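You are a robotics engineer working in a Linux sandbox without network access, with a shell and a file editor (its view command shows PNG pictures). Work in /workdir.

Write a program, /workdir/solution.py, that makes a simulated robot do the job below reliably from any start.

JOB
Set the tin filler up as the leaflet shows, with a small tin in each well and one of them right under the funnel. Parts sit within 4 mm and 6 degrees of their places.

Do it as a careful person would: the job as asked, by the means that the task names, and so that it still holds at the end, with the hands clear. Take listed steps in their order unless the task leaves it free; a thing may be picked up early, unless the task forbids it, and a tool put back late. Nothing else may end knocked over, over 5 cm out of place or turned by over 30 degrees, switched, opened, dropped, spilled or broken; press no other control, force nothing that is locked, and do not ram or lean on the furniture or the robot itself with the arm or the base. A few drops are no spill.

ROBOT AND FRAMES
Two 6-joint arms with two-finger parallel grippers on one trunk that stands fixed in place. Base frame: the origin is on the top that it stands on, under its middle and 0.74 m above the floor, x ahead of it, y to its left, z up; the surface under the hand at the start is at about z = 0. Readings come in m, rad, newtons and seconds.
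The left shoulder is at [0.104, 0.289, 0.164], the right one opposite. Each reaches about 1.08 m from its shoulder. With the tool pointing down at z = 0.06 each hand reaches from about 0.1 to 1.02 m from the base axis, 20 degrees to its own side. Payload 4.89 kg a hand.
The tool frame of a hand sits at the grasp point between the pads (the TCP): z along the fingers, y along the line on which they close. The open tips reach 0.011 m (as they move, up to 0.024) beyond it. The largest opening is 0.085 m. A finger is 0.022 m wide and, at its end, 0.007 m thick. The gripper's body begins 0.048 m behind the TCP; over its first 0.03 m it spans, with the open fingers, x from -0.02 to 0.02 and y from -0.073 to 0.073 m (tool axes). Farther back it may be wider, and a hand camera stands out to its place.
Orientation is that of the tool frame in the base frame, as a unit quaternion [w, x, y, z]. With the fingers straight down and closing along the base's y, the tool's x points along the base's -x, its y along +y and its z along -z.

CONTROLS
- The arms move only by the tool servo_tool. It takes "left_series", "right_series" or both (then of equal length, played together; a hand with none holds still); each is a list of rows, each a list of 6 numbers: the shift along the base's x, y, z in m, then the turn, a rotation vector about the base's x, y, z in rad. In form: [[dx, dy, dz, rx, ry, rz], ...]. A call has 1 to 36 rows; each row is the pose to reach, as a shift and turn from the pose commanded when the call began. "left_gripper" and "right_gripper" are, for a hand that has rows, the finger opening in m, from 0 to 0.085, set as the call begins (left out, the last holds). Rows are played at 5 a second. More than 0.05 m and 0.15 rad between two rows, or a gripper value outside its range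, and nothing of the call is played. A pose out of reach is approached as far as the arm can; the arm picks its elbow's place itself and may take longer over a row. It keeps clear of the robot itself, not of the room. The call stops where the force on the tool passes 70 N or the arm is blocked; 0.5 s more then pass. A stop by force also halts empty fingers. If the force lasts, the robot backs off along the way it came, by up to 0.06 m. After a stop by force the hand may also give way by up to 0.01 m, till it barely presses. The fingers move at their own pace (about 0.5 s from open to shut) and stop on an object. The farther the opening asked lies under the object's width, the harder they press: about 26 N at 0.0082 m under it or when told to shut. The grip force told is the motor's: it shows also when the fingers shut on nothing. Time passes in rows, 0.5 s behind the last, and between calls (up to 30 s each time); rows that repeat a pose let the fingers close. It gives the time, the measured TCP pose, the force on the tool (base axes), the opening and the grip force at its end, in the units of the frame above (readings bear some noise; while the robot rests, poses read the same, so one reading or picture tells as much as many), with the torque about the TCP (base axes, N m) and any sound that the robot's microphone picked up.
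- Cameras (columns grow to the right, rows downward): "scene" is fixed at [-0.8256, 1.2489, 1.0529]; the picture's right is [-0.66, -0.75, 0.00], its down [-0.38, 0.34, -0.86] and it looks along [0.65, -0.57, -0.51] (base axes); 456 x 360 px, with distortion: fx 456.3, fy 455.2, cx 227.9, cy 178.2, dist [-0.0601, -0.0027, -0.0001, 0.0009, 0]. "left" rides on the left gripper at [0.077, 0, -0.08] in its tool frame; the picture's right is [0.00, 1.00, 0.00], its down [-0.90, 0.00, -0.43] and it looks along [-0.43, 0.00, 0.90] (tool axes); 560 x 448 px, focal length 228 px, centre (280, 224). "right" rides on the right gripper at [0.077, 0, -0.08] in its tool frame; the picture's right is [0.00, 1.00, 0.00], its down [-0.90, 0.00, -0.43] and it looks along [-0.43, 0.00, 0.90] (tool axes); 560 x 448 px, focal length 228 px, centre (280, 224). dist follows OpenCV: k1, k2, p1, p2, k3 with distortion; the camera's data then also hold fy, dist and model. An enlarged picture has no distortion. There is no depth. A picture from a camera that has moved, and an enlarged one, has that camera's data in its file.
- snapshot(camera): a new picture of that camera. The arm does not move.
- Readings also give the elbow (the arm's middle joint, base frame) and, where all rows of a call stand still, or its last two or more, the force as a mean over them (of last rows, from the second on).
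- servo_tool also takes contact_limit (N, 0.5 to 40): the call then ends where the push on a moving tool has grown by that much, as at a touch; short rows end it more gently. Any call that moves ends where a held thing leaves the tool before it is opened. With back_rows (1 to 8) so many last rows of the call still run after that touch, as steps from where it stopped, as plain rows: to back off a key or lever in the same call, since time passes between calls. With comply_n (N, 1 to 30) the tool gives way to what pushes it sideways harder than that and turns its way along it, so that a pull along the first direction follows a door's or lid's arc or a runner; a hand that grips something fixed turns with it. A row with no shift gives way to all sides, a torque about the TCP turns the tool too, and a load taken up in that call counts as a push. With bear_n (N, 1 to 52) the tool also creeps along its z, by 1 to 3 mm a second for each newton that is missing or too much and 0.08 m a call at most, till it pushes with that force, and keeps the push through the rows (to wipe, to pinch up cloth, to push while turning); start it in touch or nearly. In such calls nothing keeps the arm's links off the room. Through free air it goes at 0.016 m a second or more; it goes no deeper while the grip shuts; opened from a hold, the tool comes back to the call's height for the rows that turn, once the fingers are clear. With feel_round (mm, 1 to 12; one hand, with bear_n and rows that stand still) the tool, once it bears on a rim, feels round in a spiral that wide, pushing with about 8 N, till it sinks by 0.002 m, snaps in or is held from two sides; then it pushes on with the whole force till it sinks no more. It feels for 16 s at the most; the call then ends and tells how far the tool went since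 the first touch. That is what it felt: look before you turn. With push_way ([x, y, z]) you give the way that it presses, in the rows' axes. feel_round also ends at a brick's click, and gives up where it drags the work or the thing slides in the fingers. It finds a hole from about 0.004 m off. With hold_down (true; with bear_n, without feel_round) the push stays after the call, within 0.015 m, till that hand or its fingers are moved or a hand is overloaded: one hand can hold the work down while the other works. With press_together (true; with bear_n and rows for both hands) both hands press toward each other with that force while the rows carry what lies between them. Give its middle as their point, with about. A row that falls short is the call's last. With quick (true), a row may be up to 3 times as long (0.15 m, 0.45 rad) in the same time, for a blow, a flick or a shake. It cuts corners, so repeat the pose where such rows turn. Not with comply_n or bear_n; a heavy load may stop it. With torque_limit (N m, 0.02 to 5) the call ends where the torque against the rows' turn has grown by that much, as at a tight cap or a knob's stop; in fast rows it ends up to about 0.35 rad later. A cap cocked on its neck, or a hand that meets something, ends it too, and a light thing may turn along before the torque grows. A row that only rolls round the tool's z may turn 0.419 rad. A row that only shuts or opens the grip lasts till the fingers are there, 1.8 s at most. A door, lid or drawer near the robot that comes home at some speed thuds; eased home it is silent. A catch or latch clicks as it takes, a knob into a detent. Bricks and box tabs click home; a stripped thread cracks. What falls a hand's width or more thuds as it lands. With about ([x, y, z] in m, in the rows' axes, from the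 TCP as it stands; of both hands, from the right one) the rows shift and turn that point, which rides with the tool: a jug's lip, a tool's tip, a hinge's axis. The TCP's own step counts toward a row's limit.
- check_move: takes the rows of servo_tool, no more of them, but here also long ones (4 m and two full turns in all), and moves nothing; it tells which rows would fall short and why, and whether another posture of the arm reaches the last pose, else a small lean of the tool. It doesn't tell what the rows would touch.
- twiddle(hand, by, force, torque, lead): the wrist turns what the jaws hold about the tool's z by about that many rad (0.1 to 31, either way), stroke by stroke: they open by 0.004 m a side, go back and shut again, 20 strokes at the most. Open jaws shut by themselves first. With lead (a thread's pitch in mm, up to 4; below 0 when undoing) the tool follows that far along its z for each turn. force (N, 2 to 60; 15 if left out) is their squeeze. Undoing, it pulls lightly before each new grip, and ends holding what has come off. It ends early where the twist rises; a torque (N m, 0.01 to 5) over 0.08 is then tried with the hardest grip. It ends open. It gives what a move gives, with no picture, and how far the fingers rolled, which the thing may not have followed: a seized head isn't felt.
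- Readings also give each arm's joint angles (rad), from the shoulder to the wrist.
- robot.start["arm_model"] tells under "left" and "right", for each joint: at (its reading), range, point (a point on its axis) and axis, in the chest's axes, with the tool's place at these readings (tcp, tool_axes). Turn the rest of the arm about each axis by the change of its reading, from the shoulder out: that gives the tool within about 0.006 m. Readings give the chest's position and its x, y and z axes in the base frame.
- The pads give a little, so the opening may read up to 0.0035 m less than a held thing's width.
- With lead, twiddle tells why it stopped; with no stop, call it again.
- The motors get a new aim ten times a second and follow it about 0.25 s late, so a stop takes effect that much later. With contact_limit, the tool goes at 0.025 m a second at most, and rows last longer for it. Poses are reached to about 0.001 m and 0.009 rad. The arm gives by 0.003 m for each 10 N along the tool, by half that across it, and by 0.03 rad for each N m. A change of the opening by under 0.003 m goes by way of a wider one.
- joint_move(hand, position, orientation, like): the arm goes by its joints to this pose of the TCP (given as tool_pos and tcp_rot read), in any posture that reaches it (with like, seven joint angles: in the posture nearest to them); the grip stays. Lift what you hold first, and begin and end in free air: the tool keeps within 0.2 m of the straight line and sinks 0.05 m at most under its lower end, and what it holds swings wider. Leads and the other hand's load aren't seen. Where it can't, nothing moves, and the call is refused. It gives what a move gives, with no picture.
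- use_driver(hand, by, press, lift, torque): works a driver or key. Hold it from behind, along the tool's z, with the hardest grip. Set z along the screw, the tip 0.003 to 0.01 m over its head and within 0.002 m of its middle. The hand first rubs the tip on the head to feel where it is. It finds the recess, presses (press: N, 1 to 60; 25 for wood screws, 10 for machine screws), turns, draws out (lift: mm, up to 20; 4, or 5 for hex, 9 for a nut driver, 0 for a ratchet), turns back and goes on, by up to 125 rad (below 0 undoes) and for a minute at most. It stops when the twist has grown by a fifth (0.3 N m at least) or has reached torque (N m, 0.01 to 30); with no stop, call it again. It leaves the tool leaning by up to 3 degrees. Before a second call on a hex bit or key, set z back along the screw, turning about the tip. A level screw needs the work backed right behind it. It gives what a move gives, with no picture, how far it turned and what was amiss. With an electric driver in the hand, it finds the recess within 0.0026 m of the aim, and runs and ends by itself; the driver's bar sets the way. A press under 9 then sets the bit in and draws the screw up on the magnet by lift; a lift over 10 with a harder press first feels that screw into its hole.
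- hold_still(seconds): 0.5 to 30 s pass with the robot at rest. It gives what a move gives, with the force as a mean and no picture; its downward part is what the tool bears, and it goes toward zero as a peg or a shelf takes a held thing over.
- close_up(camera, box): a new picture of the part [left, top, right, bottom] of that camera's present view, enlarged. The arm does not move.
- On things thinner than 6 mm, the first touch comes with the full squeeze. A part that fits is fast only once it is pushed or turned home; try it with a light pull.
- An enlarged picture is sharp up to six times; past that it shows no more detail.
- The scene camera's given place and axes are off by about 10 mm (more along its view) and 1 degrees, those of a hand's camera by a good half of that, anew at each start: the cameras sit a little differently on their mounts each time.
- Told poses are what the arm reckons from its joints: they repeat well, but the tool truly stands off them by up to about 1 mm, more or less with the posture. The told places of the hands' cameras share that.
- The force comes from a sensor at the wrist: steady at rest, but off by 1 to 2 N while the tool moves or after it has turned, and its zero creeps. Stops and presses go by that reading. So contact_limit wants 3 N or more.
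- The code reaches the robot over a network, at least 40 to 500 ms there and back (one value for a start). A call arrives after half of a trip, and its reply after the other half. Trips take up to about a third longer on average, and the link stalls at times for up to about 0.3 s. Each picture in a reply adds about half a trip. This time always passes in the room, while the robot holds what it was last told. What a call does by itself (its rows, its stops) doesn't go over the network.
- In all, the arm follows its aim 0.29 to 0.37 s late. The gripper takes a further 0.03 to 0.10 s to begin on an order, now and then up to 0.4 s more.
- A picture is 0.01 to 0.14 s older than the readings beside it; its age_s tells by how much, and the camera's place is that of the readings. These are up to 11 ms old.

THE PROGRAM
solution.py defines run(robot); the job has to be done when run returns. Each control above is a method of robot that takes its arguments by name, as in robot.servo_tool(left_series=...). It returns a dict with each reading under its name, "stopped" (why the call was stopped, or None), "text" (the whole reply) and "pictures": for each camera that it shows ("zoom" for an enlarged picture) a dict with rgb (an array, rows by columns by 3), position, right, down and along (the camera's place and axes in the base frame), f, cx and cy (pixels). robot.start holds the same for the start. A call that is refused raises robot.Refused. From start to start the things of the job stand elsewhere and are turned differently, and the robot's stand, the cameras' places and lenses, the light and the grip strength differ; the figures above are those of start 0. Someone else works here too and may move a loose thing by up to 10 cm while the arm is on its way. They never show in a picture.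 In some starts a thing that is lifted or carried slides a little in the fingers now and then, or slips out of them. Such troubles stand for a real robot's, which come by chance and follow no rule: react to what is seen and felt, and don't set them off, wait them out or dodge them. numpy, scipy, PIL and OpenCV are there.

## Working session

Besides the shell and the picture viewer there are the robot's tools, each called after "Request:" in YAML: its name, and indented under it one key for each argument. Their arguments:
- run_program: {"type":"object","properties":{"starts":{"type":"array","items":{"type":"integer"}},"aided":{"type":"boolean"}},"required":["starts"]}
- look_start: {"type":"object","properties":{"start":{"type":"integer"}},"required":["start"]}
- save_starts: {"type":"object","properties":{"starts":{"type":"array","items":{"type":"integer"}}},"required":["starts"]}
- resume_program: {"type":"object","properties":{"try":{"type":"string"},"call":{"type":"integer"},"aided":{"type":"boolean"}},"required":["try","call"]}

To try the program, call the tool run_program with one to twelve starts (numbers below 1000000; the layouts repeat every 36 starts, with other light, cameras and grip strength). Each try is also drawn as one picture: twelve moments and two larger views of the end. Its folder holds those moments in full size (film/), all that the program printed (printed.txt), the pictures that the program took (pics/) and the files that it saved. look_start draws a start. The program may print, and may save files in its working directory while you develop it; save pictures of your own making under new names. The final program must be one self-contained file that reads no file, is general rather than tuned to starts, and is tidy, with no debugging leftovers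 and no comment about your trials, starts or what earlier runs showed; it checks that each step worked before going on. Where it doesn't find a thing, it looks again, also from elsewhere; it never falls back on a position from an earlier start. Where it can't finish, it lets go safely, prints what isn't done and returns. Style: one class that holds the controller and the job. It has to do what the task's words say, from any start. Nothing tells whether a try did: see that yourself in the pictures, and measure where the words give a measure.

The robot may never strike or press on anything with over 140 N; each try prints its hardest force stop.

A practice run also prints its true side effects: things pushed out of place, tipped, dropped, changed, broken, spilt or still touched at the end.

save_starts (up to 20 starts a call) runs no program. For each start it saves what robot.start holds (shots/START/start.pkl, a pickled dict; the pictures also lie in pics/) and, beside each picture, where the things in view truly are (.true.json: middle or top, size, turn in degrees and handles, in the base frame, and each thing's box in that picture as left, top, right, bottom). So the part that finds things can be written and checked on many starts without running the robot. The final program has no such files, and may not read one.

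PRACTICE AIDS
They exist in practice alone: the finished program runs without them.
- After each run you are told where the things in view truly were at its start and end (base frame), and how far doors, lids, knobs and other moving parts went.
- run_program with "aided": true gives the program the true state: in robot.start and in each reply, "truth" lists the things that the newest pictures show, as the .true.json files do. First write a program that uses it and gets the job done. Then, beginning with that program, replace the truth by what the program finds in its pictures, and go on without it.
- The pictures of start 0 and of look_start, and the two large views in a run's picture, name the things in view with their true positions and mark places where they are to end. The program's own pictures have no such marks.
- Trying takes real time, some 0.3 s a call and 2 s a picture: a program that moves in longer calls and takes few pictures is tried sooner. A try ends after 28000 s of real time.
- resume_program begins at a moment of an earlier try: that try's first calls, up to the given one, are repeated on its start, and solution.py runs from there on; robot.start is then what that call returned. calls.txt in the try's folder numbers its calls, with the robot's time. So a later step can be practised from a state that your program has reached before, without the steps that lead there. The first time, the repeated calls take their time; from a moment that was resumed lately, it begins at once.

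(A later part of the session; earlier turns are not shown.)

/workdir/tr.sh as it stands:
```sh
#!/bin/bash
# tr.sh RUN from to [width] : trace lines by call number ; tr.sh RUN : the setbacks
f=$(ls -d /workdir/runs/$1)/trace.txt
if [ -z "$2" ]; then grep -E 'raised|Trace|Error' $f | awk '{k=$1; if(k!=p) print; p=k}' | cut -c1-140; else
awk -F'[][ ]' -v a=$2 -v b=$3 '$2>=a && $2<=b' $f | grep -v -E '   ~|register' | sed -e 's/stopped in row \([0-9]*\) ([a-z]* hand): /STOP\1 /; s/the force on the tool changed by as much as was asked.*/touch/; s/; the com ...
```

Request:
run_program:
  starts: [20,22,23,24,25,27]
  aided: true

```text
start 20: the program ran to its end; ended at 894 s after 368 calls; force stops 0; side effects: none; picture: runs/016_start20/film.png
truly, at the start (base frame, m): filler base middle [0.208, 0.075, 0.018], turned -5.0 degrees; turntable middle [0.412, -0.21, 0.028], turned 10.0 degrees; small tin middle [0.273, -0.123, 0.015], turned -90.0 degrees; small tin middle [0.273, -0.267, 0.015], turned -90.0 degrees; filler post middle [0.255, 0.37, 0.056], turned -90.0 degrees; filler post middle [0.255, 0.31, 0.056], turned -90.0 degrees; funnel bridge middle [0.365, 0.455, 0.023], turned 0.0 degrees; dropping funnel middle [0.462, 0.246, 0.053], turned 44.0 degrees; plunger middle [0.303, 0.311, 0.024], turned 15.0 degrees; filler leaflet middle [0.641, -0.077, 0.133], turned -89.0 degrees; pink sock middle [0.615, 0.308, 0.016], its own corners (two of the hem, then the upper outer ends) [[0.684, 0.298, 0.01], [0.577, 0.288, 0.049], [0.658, 0.307, 0.002], [0.659, 0.252, 0.009]], the middle of its top edge [0.611, 0.352, 0.001], 40% lying open; grey parts tray middle [0.365, 0.385, 0.045], turned -90.0 degrees; black parts tray middle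 [0.365, -0.195, 0.006], turned -90.0 degrees; pink sock middle [0.547, 0.601, 0.011], its own corners (two of the hem, then the upper outer ends) [[0.469, 0.563, 0.003], [0.573, 0.598, 0.019], [0.566, 0.584, 0.002], [0.55, 0.603, 0.001]], the middle of its top edge [0.549, 0.682, 0.005], 45% lying open
truly, at the end (base frame, m): filler base middle [0.208, 0.075, 0.018], turned -5.0 degrees; turntable middle [0.207, 0.058, 0.037], turned -5.0 degrees; small tin middle [0.247, 0.03, 0.028], turned -80.0 degrees; small tin middle [0.161, 0.036, 0.028], turned -32.0 degrees; small tin middle [0.211, 0.107, 0.028], turned -65.0 degrees; filler post middle [0.106, 0.116, 0.065], turned -158.0 degrees; filler post middle [0.315, 0.098, 0.065], turned -118.0 degrees; funnel bridge middle [0.211, 0.107, 0.104], turned -5.0 degrees; dropping funnel middle [0.211, 0.107, 0.105], turned 27.0 degrees; plunger middle [0.211, 0.107, 0.132], turned -26.0 degrees
Setback: a bridge slipped out of the fingers
Setback: a funnel has been moved
The tin filler is set up.
calls 368 pics 162 t 894 cpu 193

start 22: the program ran to its end; ended at 1077 s after 502 calls; force stops 0; side effects: none; picture: runs/016_start22/film.png
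truly, at the start (base frame, m): filler base middle [0.391, -0.03, 0.018], turned -179.0 degrees; turntable middle [0.429, -0.336, 0.028], turned 86.0 degrees; small tin middle [0.146, -0.202, 0.01], turned -65.0 degrees; small tin middle [0.171, -0.3, 0.01], turned -158.0 degrees; filler post middle [0.277, 0.284, 0.056], turned -92.0 degrees; filler post middle [0.275, 0.224, 0.056], turned -92.0 degrees; funnel bridge middle [0.39, 0.365, 0.023], turned -2.0 degrees; dropping funnel middle [0.484, 0.152, 0.053], turned -58.0 degrees; plunger middle [0.371, 0.245, 0.065], turned -92.0 degrees; filler leaflet middle [0.64, -0.205, 0.133], turned -90.0 degrees; pink sock middle [0.615, 0.208, 0.016], its own corners (two of the hem, then the upper outer ends) [[0.684, 0.198, 0.01], [0.577, 0.188, 0.049], [0.658, 0.207, 0.002], [0.659, 0.152, 0.009]], the middle of its top edge [0.611, 0.252, 0.001], 40% lying open; black parts tray middle [0.374, -0.311, 0.006], turned -88.0 degrees; grey parts tray middle [0.388, 0.295, 0.045], turned -92.0 degrees; green face cloth middle [0.329, -0.525, 0.031], its own corners [[0.356, -0.48, 0.003], [0.256, -0.492, 0.003], [0.268, -0.575, 0.003], [0.434, -0.518, 0.005]], 18% lying open
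truly, at the end (base frame, m): filler base middle [0.391, -0.03, 0.018], turned -179.0 degrees; turntable middle [0.39, -0.012, 0.037], turned -179.0 degrees; small tin middle [0.345, 0.012, 0.028], turned -29.0 degrees; small tin middle [0.391, -0.062, 0.028], turned -97.0 degrees; small tin middle [0.434, 0.012, 0.028], turned 37.0 degrees; filler post middle [0.496, -0.06, 0.065], turned -126.0 degrees; filler post middle [0.287, -0.064, 0.065], turned -112.0 degrees; funnel bridge middle [0.392, -0.062, 0.104], turned 1.0 degrees; dropping funnel middle [0.391, -0.062, 0.105], turned -86.0 degrees; plunger middle [0.391, -0.061, 0.132], turned -85.0 degrees
Setback: a tin slipped out of the fingers
Setback: a tin slipped out of the fingers
Setback: a plunger slipped out of the fingers
The tin filler is set up.
calls 502 pics 216 t 1077 cpu 289

start 23: the program ran to its end; ended at 984 s after 428 calls; force stops 0; side effects: none; picture: runs/016_start23/film.png
truly, at the start (base frame, m): filler base middle [0.4, -0.01, 0.018], turned -91.0 degrees; turntable middle [0.415, -0.295, 0.028], turned -65.0 degrees; small tin middle [0.174, -0.182, 0.01], turned 133.0 degrees; small tin middle [0.273, -0.295, 0.015], turned -90.0 degrees; filler post middle [0.255, 0.27, 0.056], turned -90.0 degrees; filler post middle [0.255, 0.21, 0.056], turned -90.0 degrees; funnel bridge middle [0.365, 0.355, 0.023], turned 0.0 degrees; dropping funnel middle [0.496, 0.179, 0.058], turned 78.0 degrees; plunger middle [0.164, 0.282, 0.029], turned -77.0 degrees; pink sock middle [0.615, 0.209, 0.016], its own corners (two of the hem, then the upper outer ends) [[0.684, 0.198, 0.01], [0.577, 0.189, 0.049], [0.658, 0.207, 0.002], [0.659, 0.152, 0.009]],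 the middle of its top edge [0.611, 0.253, 0.001], 40% lying open; filler leaflet middle [0.649, -0.217, 0.133], turned -90.0 degrees; grey parts tray middle [0.365, 0.285, 0.045], turned -90.0 degrees; black parts tray middle [0.365, -0.295, 0.006], turned -90.0 degrees; pink sock middle [0.547, 0.502, 0.011], its own corners (two of the hem, then the upper outer ends) [[0.469, 0.464, 0.003], [0.572, 0.498, 0.019], [0.566, 0.484, 0.002], [0.55, 0.504, 0.001]], the middle of its top edge [0.549, 0.582, 0.005], 45% lying open; green face cloth middle [0.33, -0.525, 0.031], its own corners [[0.356, -0.48, 0.003], [0.256, -0.492, 0.003], [0.268, -0.575, 0.003], [0.434, -0.518, 0.005]], 18% lying open
truly, at the end (base frame, m): filler base middle [0.4, -0.01, 0.018], turned -91.0 degrees; turntable middle [0.382, -0.01, 0.037], turned 29.0 degrees; small tin middle [0.357, -0.053, 0.028], turned 162.0 degrees; small tin middle [0.358, 0.033, 0.028], turned 111.0 degrees; small tin middle [0.432, -0.011, 0.028], turned -114.0 degrees; filler post middle [0.43, -0.115, 0.065], turned -128.0 degrees; filler post middle [0.434, 0.095, 0.065], turned -105.0 degrees; funnel bridge middle [0.432, -0.01, 0.104], turned -91.0 degrees; dropping funnel middle [0.432, -0.01, 0.105], turned 51.0 degrees; plunger middle [0.432, -0.011, 0.132], turned 14.0 degrees
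Setback: a tin has been moved
The tin filler is set up.
calls 428 pics 183 t 983 cpu 201

start 24: the program ran to its end; ended at 958 s after 439 calls; force stops 0; side effects: none; picture: runs/016_start24/film.png
truly, at the start (base frame, m): filler base middle [0.304, -0.027, 0.018], turned 174.0 degrees; turntable middle [0.417, -0.327, 0.028], turned -66.0 degrees; small tin middle [0.247, -0.326, 0.015], turned -100.0 degrees; small tin middle [0.274, -0.396, 0.015], turned -91.0 degrees; filler post middle [0.281, 0.274, 0.056], turned -93.0 degrees; filler post middle [0.278, 0.214, 0.056], turned -93.0 degrees; funnel bridge middle [0.337, 0.374, 0.021], turned 176.0 degrees; dropping funnel middle [0.439, 0.131, 0.029], turned 167.0 degrees; plunger middle [0.084, 0.262, 0.029], turned -119.0 degrees; pink sock middle [0.615, 0.209, 0.016], its own corners (two of the hem, then the upper outer ends) [[0.684, 0.198, 0.01], [0.577, 0.189, 0.049], [0.658, 0.207, 0.002], [0.659, 0.152, 0.009]], the middle of its top edge [0.611, 0.253, 0.001], 40% lying open; filler leaflet middle [0.646, -0.219, 0.133], turned -90.0 degrees; grey parts tray middle [0.392, 0.283, 0.045], turned -93.0 degrees; black parts tray middle [0.367, -0.326, 0.006], turned -91.0 degrees; pink sock middle [0.547, 0.502, 0.011], its own corners (two of the hem, then the upper outer ends) [[0.469, 0.464, 0.003], [0.572, 0.498, 0.019], [0.566, 0.484, 0.002], [0.55, 0.504, 0.001]], the middle of its top edge [0.549, 0.582, 0.005], 45% lying open; green face cloth middle [0.33, -0.525, 0.031], its own corners [[0.356, -0.48, 0.003], [0.256, -0.492, 0.003], [0.268, -0.575, 0.003], [0.434, -0.518, 0.005]], 18% lying open
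truly, at the end (base frame, m): filler base middle [0.304, -0.027, 0.018], turned 174.0 degrees; turntable middle [0.306, -0.009, 0.037], turned -66.0 degrees; small tin middle [0.301, -0.059, 0.028], turned -53.0 degrees; small tin middle [0.352, 0.01, 0.028], turned 121.0 degrees; small tin middle [0.266, 0.019, 0.028], turned -7.0 degrees; filler post middle [0.196, -0.048, 0.065], turned -107.0 degrees; filler post middle [0.405, -0.07, 0.065], turned -123.0 degrees; funnel bridge middle [0.301, -0.06, 0.104], turned -6.0 degrees; dropping funnel middle [0.301, -0.06, 0.105], turned -172.0 degrees; plunger middle [0.301, -0.059, 0.132], turned 85.0 degrees
Setback: a tin has been moved
The tin filler is set up.
calls 439 pics 186 t 958 cpu 246

start 25: the program ran to its end; ended at 655 s after 313 calls; force stops 0; side effects: none; picture: runs/016_start25/film.png
truly, at the start (base frame, m): filler base middle [0.289, 0.117, 0.018], turned 87.0 degrees; turntable middle [0.415, -0.237, 0.028], turned -84.0 degrees; small tin middle [0.275, -0.217, 0.015], turned -94.0 degrees; small tin middle [0.27, -0.289, 0.015], turned -94.0 degrees; filler post middle [0.263, 0.383, 0.056], turned -92.0 degrees; filler post middle [0.261, 0.323, 0.056], turned -92.0 degrees; funnel bridge middle [0.376, 0.464, 0.023], turned -2.0 degrees; dropping funnel middle [0.51, 0.28, 0.058], turned -10.0 degrees; plunger middle [0.478, 0.172, 0.029], turned 65.0 degrees; filler leaflet middle [0.64, -0.105, 0.133], turned -90.0 degrees; pink sock middle [0.547, 0.602, 0.011], its own corners (two of the hem, then the upper outer ends) [[0.469, 0.564, 0.003], [0.572, 0.598, 0.019], [0.566, 0.584, 0.002], [0.55, 0.604, 0.001]], the middle of its top edge [0.549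, 0.682, 0.005], 45% lying open; pink sock middle [0.615, 0.309, 0.016], its own corners (two of the hem, then the upper outer ends) [[0.684, 0.298, 0.01], [0.577, 0.289, 0.049], [0.658, 0.307, 0.002], [0.659, 0.252, 0.009]], the middle of its top edge [0.611, 0.353, 0.001], 40% lying open; black parts tray middle [0.366, -0.223, 0.006], turned -94.0 degrees; door lever middle [0.772, 0.812, 0.281], turned to -0.0 degrees (shut 0.0, open 40.0); grey parts tray middle [0.373, 0.394, 0.045], turned -92.0 degrees; cream muslin middle [0.33, 0.604, 0.017], its own corners [[0.439, 0.57, 0.001], [0.339, 0.589, 0.001], [0.251, 0.687, 0.002], [0.358, 0.556, 0.051]], 24% lying open
truly, at the end (base frame, m): filler base middle [0.289, 0.117, 0.018], turned 87.0 degrees; turntable middle [0.307, 0.117, 0.037], turned -33.0 degrees; small tin middle [0.33, 0.072, 0.028], turned 100.0 degrees; small tin middle [0.334, 0.159, 0.028], turned -52.0 degrees; small tin middle [0.258, 0.119, 0.028], turned -66.0 degrees; filler post middle [0.251, 0.014, 0.065], turned -172.0 degrees; filler post middle [0.263, 0.223, 0.065], turned -113.0 degrees; funnel bridge middle [0.257, 0.119, 0.104], turned -93.0 degrees; dropping funnel middle [0.257, 0.119, 0.105], turned -46.0 degrees; plunger middle [0.257, 0.119, 0.132], turned 84.0 degrees
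truly, parts that move: door lever turns from 0 (shut) to 40 (open) degrees: -0 at the start, -0 to -0 on the way, -0 at the end
The tin filler is set up.
calls 313 pics 138 t 655 cpu 177

start 27: the program ran to its end; ended at 668 s after 317 calls; force stops 0; side effects: none; picture: runs/016_start27/film.png
truly, at the start (base frame, m): filler base middle [0.355, 0.095, 0.018], turned -90.0 degrees; turntable middle [0.415, -0.195, 0.028], turned -65.0 degrees; small tin middle [0.157, -0.165, 0.01], turned 158.0 degrees; small tin middle [0.273, -0.195, 0.015], turned -90.0 degrees; filler post middle [0.251, 0.401, 0.056], turned -93.0 degrees; filler post middle [0.249, 0.341, 0.056], turned -93.0 degrees; funnel bridge middle [0.365, 0.481, 0.023], turned -3.0 degrees; dropping funnel middle [0.45, 0.357, 0.06], turned -93.0 degrees; plunger middle [0.149, 0.072, 0.029], turned -36.0 degrees; filler leaflet middle [0.64, -0.105, 0.133], turned -90.0 degrees; pink sock middle [0.615, 0.308, 0.016], its own corners (two of the hem, then the upper outer ends) [[0.684, 0.298, 0.01], [0.577, 0.288, 0.049], [0.658, 0.307, 0.002], [0.659, 0.252, 0.009]], the middle of its top edge [0.611, 0.352, 0.001], 40% lying open; grey parts tray middle [0.362, 0.411, 0.045], turned -93.0 degrees; black parts tray middle [0.365, -0.195, 0.006], turned -90.0 degrees; pink sock middle [0.547, 0.601, 0.011], its own corners (two of the hem, then the upper outer ends) [[0.469, 0.563, 0.003], [0.573, 0.598, 0.019], [0.566, 0.584, 0.002], [0.55, 0.603, 0.001]], the middle of its top edge [0.549, 0.682, 0.005], 45% lying open; cream muslin middle [0.33, 0.604, 0.017], its own corners [[0.439, 0.57, 0.001], [0.339, 0.588, 0.001], [0.252, 0.687, 0.002], [0.359, 0.556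, 0.051]], 24% lying open
truly, at the end (base frame, m): filler base middle [0.355, 0.095, 0.018], turned -90.0 degrees; turntable middle [0.337, 0.095, 0.037], turned -90.0 degrees; small tin middle [0.387, 0.095, 0.028], turned -156.0 degrees; small tin middle [0.312, 0.052, 0.028], turned -75.0 degrees; small tin middle [0.312, 0.138, 0.028], turned -144.0 degrees; filler post middle [0.387, -0.01, 0.065], turned 167.0 degrees; filler post middle [0.387, 0.2, 0.065], turned -111.0 degrees; funnel bridge middle [0.386, 0.095, 0.104], turned -90.0 degrees; dropping funnel middle [0.387, 0.094, 0.105], turned -127.0 degrees; plunger middle [0.387, 0.095, 0.132], turned -15.0 degrees
The tin filler is set up.
calls 317 pics 142 t 668 cpu 162
```

Request:
run_program:
  starts: [64,65,66,67,68,69]
  aided: true

```text
start 64: the program ran to its end; ended at 1239 s after 478 calls; force stops 0; side effects: none; picture: runs/017_start64/film.png
truly, at the start (base frame, m): filler base middle [0.339, -0.078, 0.018], turned -1.0 degrees; turntable middle [0.365, -0.345, 0.028], turned -65.0 degrees; small tin middle [0.09, -0.291, 0.01], turned 73.0 degrees; small tin middle [0.223, -0.417, 0.015], turned -90.0 degrees; filler post middle [0.207, 0.233, 0.056], turned -91.0 degrees; filler post middle [0.206, 0.173, 0.056], turned -91.0 degrees; funnel bridge middle [0.319, 0.316, 0.023], turned -1.0 degrees; dropping funnel middle [0.407, 0.195, 0.06], turned -91.0 degrees; plunger middle [0.077, 0.253, 0.029], turned -41.0 degrees; filler leaflet middle [0.59, -0.255, 0.133], turned -90.0 degrees; pink sock middle [0.565, 0.159, 0.016], its own corners (two of the hem, then the upper outer ends) [[0.634, 0.148, 0.01], [0.527, 0.139, 0.049], [0.608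, 0.157, 0.002], [0.609, 0.102, 0.009]], the middle of its top edge [0.561, 0.202, 0.001], 40% lying open; black parts tray middle [0.315, -0.345, 0.006], turned -90.0 degrees; grey parts tray middle [0.318, 0.246, 0.045], turned -91.0 degrees
truly, at the end (base frame, m): filler base middle [0.339, -0.078, 0.018], turned -1.0 degrees; turntable middle [0.339, -0.096, 0.037], turned -1.0 degrees; small tin middle [0.34, -0.047, 0.028], turned 29.0 degrees; small tin middle [0.296, -0.12, 0.028], turned 132.0 degrees; small tin middle [0.382, -0.122, 0.028], turned -17.0 degrees; filler post middle [0.235, -0.045, 0.065], turned -111.0 degrees; filler post middle [0.444, -0.048, 0.065], turned -127.0 degrees; funnel bridge middle [0.34, -0.046, 0.104], turned -1.0 degrees; dropping funnel middle [0.34, -0.047, 0.105], turned -124.0 degrees; plunger middle [0.339, -0.047, 0.132], turned 59.0 degrees
truly, parts that move: door lever turns from 0 (shut) to 40 (open) degrees: -0 at the start, -0 to -0 on the way, -0 at the end
Setback: a turntable has been moved
Setback: a turntable slipped out of the fingers
Setback: a turntable slipped out of the fingers
The tin filler is set up.
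calls 478 pics 201 t 1239 cpu 247

start 65: the program ran to its end; ended at 684 s after 307 calls; force stops 0; side effects: none; picture: runs/017_start65/film.png
truly, at the start (base frame, m): filler base middle [0.344, 0.09, 0.018], turned -94.0 degrees; turntable middle [0.415, -0.195, 0.028], turned -65.0 degrees; small tin middle [0.163, -0.046, 0.01], turned 70.0 degrees; small tin middle [0.175, -0.14, 0.01], turned 28.0 degrees; small tin middle [0.273, -0.267, 0.015], turned -90.0 degrees; filler post middle [0.249, 0.316, 0.056], turned -91.0 degrees; funnel bridge middle [0.276, 0.479, 0.021], turned 0.0 degrees; dropping funnel middle [0.51, 0.245, 0.03], turned 44.0 degrees; plunger middle [0.345, 0.34, 0.065], turned -91.0 degrees; filler leaflet middle [0.64, -0.105, 0.133], turned -90.0 degrees; pink sock middle [0.547, 0.601, 0.011], its own corners (two of the hem, then the upper outer ends) [[0.469, 0.563, 0.003], [0.573, 0.598, 0.019], [0.566, 0.584, 0.002], [0.55, 0.603, 0.001]], the middle of its top edge [0.549, 0.682, 0.005], 45% lying open; pink sock middle [0.615, 0.308, 0.016], its own corners (two of the hem, then the upper outer ends) [[0.684, 0.298, 0.01], [0.577, 0.288, 0.049], [0.658, 0.307, 0.002], [0.659, 0.252, 0.009]], the middle of its top edge [0.611, 0.352, 0.001], 40% lying open; door lever middle [0.772, 0.811, 0.281], turned to -0.0 degrees (shut 0.0, open 40.0); cream muslin middle [0.33, 0.604, 0.017], its own corners [[0.439, 0.57, 0.001], [0.339, 0.588, 0.001], [0.252, 0.687, 0.002], [0.359, 0.556, 0.051]], 24% lying open; grey parts tray middle [0.36, 0.39, 0.045], turned -91.0 degrees; black parts tray middle [0.365, -0.195, 0.006], turned -90.0 degrees
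truly, at the end (base frame, m): filler base middle [0.344, 0.09, 0.018], turned -94.0 degrees; turntable middle [0.326, 0.091, 0.037], turned 26.0 degrees; small tin middle [0.299, 0.05, 0.028], turned 95.0 degrees; small tin middle [0.376, 0.088, 0.028], turned 70.0 degrees; small tin middle [0.304, 0.136, 0.028], turned -64.0 degrees; filler post middle [0.369, -0.018, 0.065], turned -178.0 degrees; filler post middle [0.384, 0.192, 0.065], turned -98.0 degrees; funnel bridge middle [0.376, 0.087, 0.104], turned -94.0 degrees; dropping funnel middle [0.376, 0.088, 0.105], turned -4.0 degrees; plunger middle [0.376, 0.087, 0.132], turned -133.0 degrees
truly, parts that move: door lever turns from 0 (shut) to 40 (open) degrees: -0 at the start, -0 to -0 on the way, -0 at the end
The tin filler is set up.
calls 307 pics 135 t 684 cpu 181

start 66: the program ran to its end; ended at 899 s after 433 calls; force stops 0; side effects: none; picture: runs/017_start66/film.png
truly, at the start (base frame, m): filler base middle [0.33, 0.01, 0.018], turned -175.0 degrees; turntable middle [0.416, -0.302, 0.028], turned -66.0 degrees; small tin middle [0.276, -0.226, 0.015], turned -91.0 degrees; small tin middle [0.186, -0.214, 0.01], turned -64.0 degrees; small tin middle [0.272, -0.37, 0.015], turned -91.0 degrees; filler post middle [0.285, 0.277, 0.056], turned -91.0 degrees; filler post middle [0.284, 0.217, 0.056], turned -91.0 degrees; funnel bridge middle [0.396, 0.36, 0.023], turned -1.0 degrees; dropping funnel middle [0.485, 0.239, 0.06], turned -91.0 degrees; plunger middle [0.173, 0.275, 0.029], turned 36.0 degrees; filler leaflet middle [0.643, -0.29, 0.133], turned -89.0 degrees; pink sock middle [0.615, 0.208, 0.016], its own corners (two of the hem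, then the upper outer ends) [[0.684, 0.198, 0.01], [0.577, 0.188, 0.049], [0.658, 0.207, 0.002], [0.659, 0.152, 0.009]], the middle of its top edge [0.611, 0.252, 0.001], 40% lying open; black parts tray middle [0.366, -0.3, 0.006], turned -91.0 degrees; grey parts tray middle [0.395, 0.29, 0.045], turned -91.0 degrees; pink sock middle [0.547, 0.501, 0.011], its own corners (two of the hem, then the upper outer ends) [[0.469, 0.463, 0.003], [0.573, 0.498, 0.019], [0.566, 0.484, 0.002], [0.55, 0.503, 0.001]], the middle of its top edge [0.549, 0.582, 0.005], 45% lying open
truly, at the end (base frame, m): filler base middle [0.33, 0.01, 0.018], turned -175.0 degrees; turntable middle [0.329, 0.028, 0.037], turned -55.0 degrees; small tin middle [0.333, -0.021, 0.028], turned -71.0 degrees; small tin middle [0.284, 0.049, 0.028], turned 42.0 degrees; small tin middle [0.369, 0.056, 0.028], turned -28.0 degrees; filler post middle [0.228, -0.03, 0.065], turned -109.0 degrees; filler post middle [0.437, -0.013, 0.065], turned -111.0 degrees; funnel bridge middle [0.333, -0.021, 0.104], turned 5.0 degrees; dropping funnel middle [0.333, -0.021, 0.105], turned -126.0 degrees; plunger middle [0.333, -0.021, 0.132], turned 64.0 degrees
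Setback: a tin has been moved
Setback: a tin slipped out of the fingers
The tin filler is set up.
calls 433 pics 185 t 899 cpu 218

start 67: the program ran to its end; ended at 668 s after 315 calls; force stops 0; side effects: none; picture: runs/017_start67/film.png
truly, at the start (base frame, m): filler base middle [0.377, 0.058, 0.018], turned -87.0 degrees; turntable middle [0.416, -0.24, 0.028], turned -68.0 degrees; small tin middle [0.274, -0.234, 0.015], turned -93.0 degrees; small tin middle [0.271, -0.306, 0.015], turned -93.0 degrees; filler post middle [0.255, 0.32, 0.056], turned -90.0 degrees; filler post middle [0.255, 0.26, 0.056], turned -90.0 degrees; funnel bridge middle [0.365, 0.405, 0.023], turned 0.0 degrees; dropping funnel middle [0.455, 0.285, 0.06], turned -90.0 degrees; filler leaflet middle [0.64, -0.155, 0.133], turned -90.0 degrees; pink sock middle [0.615, 0.258, 0.016], its own corners (two of the hem, then the upper outer ends) [[0.684, 0.248, 0.01], [0.577, 0.238, 0.049], [0.658, 0.257, 0.002], [0.659, 0.202, 0.009]], the middle of its top edge [0.611, 0.302, 0.001], 40% lying open; black parts tray middle [0.366, -0.238, 0.006], turned -93.0 degrees; pink sock middle [0.547, 0.551, 0.011], its own corners (two of the hem, then the upper outer ends) [[0.469, 0.513, 0.003], [0.573, 0.548, 0.019], [0.566, 0.534, 0.002], [0.55, 0.553, 0.001]], the middle of its top edge [0.549, 0.632, 0.005], 45% lying open; grey parts tray middle [0.365, 0.335, 0.045], turned -90.0 degrees
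truly, at the end (base frame, m): filler base middle [0.377, 0.058, 0.018], turned -87.0 degrees; turntable middle [0.358, 0.057, 0.037], turned -87.0 degrees; small tin middle [0.408, 0.06, 0.028], turned 62.0 degrees; small tin middle [0.335, 0.013, 0.028], turned -75.0 degrees; small tin middle [0.331, 0.099, 0.028], turned -59.0 degrees; filler post middle [0.415, -0.044, 0.065], turned -142.0 degrees; filler post middle [0.403, 0.166, 0.065], turned -109.0 degrees; funnel bridge middle [0.408, 0.06, 0.104], turned -87.0 degrees; dropping funnel middle [0.409, 0.061, 0.105], turned -116.0 degrees; plunger middle [0.408, 0.061, 0.132], turned 109.0 degrees
The tin filler is set up.
calls 315 pics 136 t 668 cpu 162

start 68: the program ran to its end; ended at 916 s after 415 calls; force stops 0; side effects: none; picture: runs/017_start68/film.png
truly, at the start (base frame, m): filler base middle [0.349, -0.017, 0.018], turned -94.0 degrees; turntable middle [0.415, -0.295, 0.028], turned -65.0 degrees; small tin middle [0.155, -0.179, 0.01], turned -2.0 degrees; small tin middle [0.112, -0.27, 0.01], turned -150.0 degrees; small tin middle [0.273, -0.367, 0.015], turned -90.0 degrees; filler post middle [0.267, 0.288, 0.056], turned -93.0 degrees; filler post middle [0.264, 0.228, 0.056], turned -93.0 degrees; funnel bridge middle [0.382, 0.367, 0.023], turned -3.0 degrees; dropping funnel middle [0.465, 0.242, 0.06], turned -93.0 degrees; plunger middle [0.36, 0.248, 0.065], turned -93.0 degrees; filler leaflet middle [0.647, -0.218, 0.133], turned -91.0 degrees; pink sock middle [0.615, 0.209, 0.016], its own corners (two of the hem, then the upper outer ends) [[0.684, 0.198, 0.01], [0.577, 0.189, 0.049], [0.658, 0.207, 0.002], [0.659, 0.152, 0.009]], the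 middle of its top edge [0.611, 0.253, 0.001], 40% lying open; grey parts tray middle [0.378, 0.297, 0.045], turned -93.0 degrees; black parts tray middle [0.365, -0.295, 0.006], turned -90.0 degrees
truly, at the end (base frame, m): filler base middle [0.349, -0.017, 0.018], turned -94.0 degrees; turntable middle [0.332, -0.016, 0.037], turned 26.0 degrees; small tin middle [0.305, -0.057, 0.028], turned 25.0 degrees; small tin middle [0.382, -0.019, 0.028], turned -108.0 degrees; small tin middle [0.31, 0.029, 0.028], turned -49.0 degrees; filler post middle [0.374, -0.124, 0.065], turned -136.0 degrees; filler post middle [0.388, 0.086, 0.065], turned -117.0 degrees; funnel bridge middle [0.381, -0.019, 0.104], turned -94.0 degrees; dropping funnel middle [0.382, -0.019, 0.105], turned -130.0 degrees; plunger middle [0.381, -0.019, 0.132], turned -132.0 degrees
Setback: the left arm fell short
Setback: the left arm fell short
Setback: a tin slipped out of the fingers
Setback: a tin has been moved
The tin filler is set up.
calls 415 pics 179 t 916 cpu 241

start 69: the program ran to its end; ended at 1495 s after 649 calls; force stops 0; side effects: none; picture: runs/017_start69/film.png
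truly, at the start (base frame, m): filler base middle [0.357, 0.081, 0.018], turned -87.0 degrees; turntable middle [0.399, -0.215, 0.028], turned -60.0 degrees; small tin middle [0.185, -0.038, 0.01], turned -172.0 degrees; small tin middle [0.258, -0.227, 0.015], turned -85.0 degrees; small tin middle [0.264, -0.299, 0.015], turned -85.0 degrees; filler post middle [0.263, 0.374, 0.056], turned -93.0 degrees; filler post middle [0.259, 0.314, 0.056], turned -93.0 degrees; funnel bridge middle [0.187, 0.405, 0.012], turned -86.0 degrees; dropping funnel middle [0.46, 0.328, 0.06], turned -93.0 degrees; plunger middle [0.334, 0.481, 0.034], turned 44.0 degrees; filler leaflet middle [0.631, -0.137, 0.133], turned -91.0 degrees; pink sock middle [0.615, 0.308, 0.016], its own corners (two of the hem, then the upper outer ends) [[0.684, 0.298, 0.01], [0.577, 0.288, 0.049], [0.658, 0.307, 0.002], [0.659, 0.252, 0.009]], the middle of its top edge [0.611, 0.352, 0.001], 40% lying open; black parts tray middle [0.349, -0.219, 0.006], turned -85.0 degrees; grey parts tray middle [0.373, 0.383, 0.045], turned -93.0 degrees; pink sock middle [0.547, 0.601, 0.011], its own corners (two of the hem, then the upper outer ends) [[0.469, 0.563, 0.003], [0.573, 0.598, 0.019], [0.566, 0.584, 0.002], [0.55, 0.603, 0.001]], the middle of its top edge [0.549, 0.682, 0.005], 45% lying open; cream muslin middle [0.33, 0.604, 0.017], its own corners [[0.439, 0.57, 0.001], [0.339, 0.588, 0.001], [0.252, 0.687, 0.002], [0.359, 0.556, 0.051]], 24% lying open
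truly, at the end (base frame, m): filler base middle [0.357, 0.081, 0.018], turned -87.0 degrees; turntable middle [0.338, 0.08, 0.037], turned 33.0 degrees; small tin middle [0.316, 0.035, 0.028], turned -153.0 degrees; small tin middle [0.389, 0.082, 0.028], turned -53.0 degrees; small tin middle [0.312, 0.122, 0.028], turned -53.0 degrees; filler post middle [0.394, -0.023, 0.065], turned -176.0 degrees; filler post middle [0.384, 0.187, 0.065], turned -119.0 degrees; funnel bridge middle [0.187, 0.405, 0.012], turned -86.0 degrees; dropping funnel middle [0.46, 0.328, 0.06], turned -93.0 degrees; plunger middle [0.334, 0.481, 0.034], turned 44.0 degrees
Setback: a tin has been moved
Setback: no grip takes a bridge to its place
Setback: no grip takes a bridge to its place
Setback: no grip takes a bridge to its place
Setback: no grip takes a bridge to its place
Setback: a post is not where it was
Setback: a post has been moved
Setback: no grip takes a bridge to its place
Setback: no grip takes a bridge to its place
Not in place: bridge, funnel, plunger
calls 649 pics 295 t 1495 cpu 429
```

```bash
cd /workdir && ./tr.sh 017_start69 | head -20; grep -n -E 'plan bridge|refit bridge' runs/017_start69/trace.txt | head -30 | cut -c1-200; ./tr.sh 017_start68; grep SHORT runs/017_start68/trace.txt | cut -c1-300; cat t14.py t6.py
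```

```text
[157 359s c181] lose raised Setback('a tin has been moved')
[305 714s c242] do_step raised Setback('no grip takes a bridge to its place')
[314 741s c250] do_step raised Setback('no grip takes a bridge to its place')
[324 769s c258] do_step raised Setback('no grip takes a bridge to its place')
[335 802s c266] do_step raised Setback('no grip takes a bridge to its place')
[404 960s c294] lose raised Setback('a post is not where it was')
[428 1020s c316] lose raised Setback('a post has been moved')
[461 1108s c344] do_step raised Setback('no grip takes a bridge to its place')
[647 1483s c429] do_step raised Setback('no grip takes a bridge to its place')
344:[305 714s c240] refit bridge [303, 305] sup 0.43 share 1.81 moved [ 0.1  0.1 -0.8] err[-1.1  1.2  0.5] T8.4/9 Y-85.4/-86.0
345:[305 714s c240] plan bridge 1 0.0 [] none
346:[305 714s c240] plan bridge 1 0.0 ['plunger'] none
347:[305 714s c240] plan bridge 36 0.0 [] none
348:[305 714s c240] plan bridge 36 0.0 ['plunger'] none
349:[305 714s c240] plan bridge 0 0.0 [] none
350:[305 714s c240] plan bridge 0 0.0 ['plunger'] none
351:[305 714s c241] plan bridge 1 0.002 [] none
352:[305 714s c241] plan bridge 1 0.002 ['plunger'] none
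353:[305 714s c241] plan bridge 36 0.002 [] none
354:[305 714s c241] plan bridge 36 0.002 ['plunger'] none
355:[305 714s c241] plan bridge 0 0.002 [] none
356:[305 714s c241] plan bridge 0 0.002 ['plunger'] none
357:[305 714s c241] plan bridge 1 0.004 [] none
358:[305 714s c241] plan bridge 1 0.004 ['plunger'] none
359:[305 714s c241] plan bridge 36 0.004 [] none
360:[305 714s c242] plan bridge 36 0.004 ['plunger'] none
361:[305 714s c242] plan bridge 0 0.004 [] none
362:[305 714s c242] plan bridge 0 0.004 ['plunger'] none
380:[314 741s c248] refit bridge [312, 314] sup 0.40 share 1.84 moved [-0.2  0.1 -0.3] err[-1.3  1.3  0.3] T8.7/9 Y-85.5/-86.0
381:[314 741s c248] plan bridge 1 0.0 [] none
382:[314 741s c249] plan bridge 1 0.0 ['plunger'] none
383:[314 741s c249] plan bridge 36 0.0 [] none
384:[314 741s c249] plan bridge 36 0.0 ['plunger'] none
385:[314 741s c249] plan bridge 0 0.0 [] none
386:[314 741s c249] plan bridge 0 0.0 ['plunger'] none
387:[314 741s c249] plan bridge 1 0.002 [] none
388:[314 741s c249] plan bridge 1 0.002 ['plunger'] none
389:[314 741s c249] plan bridge 36 0.002 [] none
390:[314 741s c249] plan bridge 36 0.002 ['plunger'] none
[110 225s c100] grasp raised Setback('the left arm fell short')
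[130 271s c107] grasp raised Setback('the left arm fell short')
[158 343s c118] lose raised Setback('a tin slipped out of the fingers')
[217 478s c140] lose raised Setback('a tin has been moved')
[110 225s c100]    ! SHORT [[1.3, 0.63, 0.0, 1.52, 2.15, 1.57, 1.3], [1.5, -0.55, 0.0, 1.35, 0.8, 1.57, -0.0]] ["left hand out of reach, approached as far as the arm can: row 6 (row 6: the arm would meet the robot's body; short by 0.007 m and 0.0 rad)"]
[130 271s c107]    ! SHORT [[1.3, 0.63, 0.0, 1.53, 2.16, 1.57, -1.85], [1.49, -0.55, 0.0, 1.35, 0.8, 1.57, -0.01]] ["left hand out of reach, approached as far as the arm can: row 5 (row 5: the arm would meet the robot's body; short by 0.005 m and 0.0 rad)"]
# save the kit as found in harness runs, for t6
from dv import *
for d in sorted(glob.glob('runs/0[01]*_start*')+glob.glob('runs/0[2-9]*_start*')):
    if d<'runs/009' or not os.path.exists(d+'/log.pkl'): continue
    R=Run(d[5:]); s=int(d.split('start')[1])%36
    n=next((n for n in sorted(R.V) if len(R.V[n]['things'])>=13),None)
    if n: pickle.dump(R.V[n]['things'],open(f'v/known{s}.pkl','wb')); print(s,end=' ')
# plan every step on saved layouts
from dv import *
for s in map(int,sys.argv[1:]):
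    x=TinFiller(Fake(pickle.load(open(f'shots/{s}/start.pkl','rb'))))
    x.things=[make_thing(k,p) for k,p in pickle.load(open(f'v/known{s}.pkl','rb'))]
    x.clearing=[x.kit('turntable')[0].pose[:3,3]+[a,b,0] for a,b in ((-0.04, 0), (0.02, 0.04), (0.02, -0.04))]
    out=[]; t0=time.time()
    for _ in range(14):
        if not x.steps_left(): break
        kind=x.steps_left()[0]; t=[t for t in x.loose() if t.kind==kind][0]
        goals=[g for g in x.seats(kind) if not any(sits_in(o,g) for o in x.kit(kind))]
        try: p=x.next_move(t,goals)
        except Setback: out.append(kind+':NONE'); t.pose=seated_pose(t,goals[0]); continue
        p.thing.pose=seated_pose(p.thing,p.goal)
        out.append(f"{p.thing.kind[:4]}:{p.hand[0]}{p.cost:.1f}"+(f"/{np.degrees(np.arccos(-p.take[2,2])):.0f},{np.degrees(np.arccos(-p.put[2,2])):.0f}" if p.put[2,2]>-0.99 else '')+('' if x.seated(p.thing) else f'>SPARE{np.degrees(tilt_of(p.goal)):.0f}')+('!' if p.opening<min(OPEN,p.width+0.0119) else ''))
    print(s,round(time.time()-t0),*out,flush=True)
```

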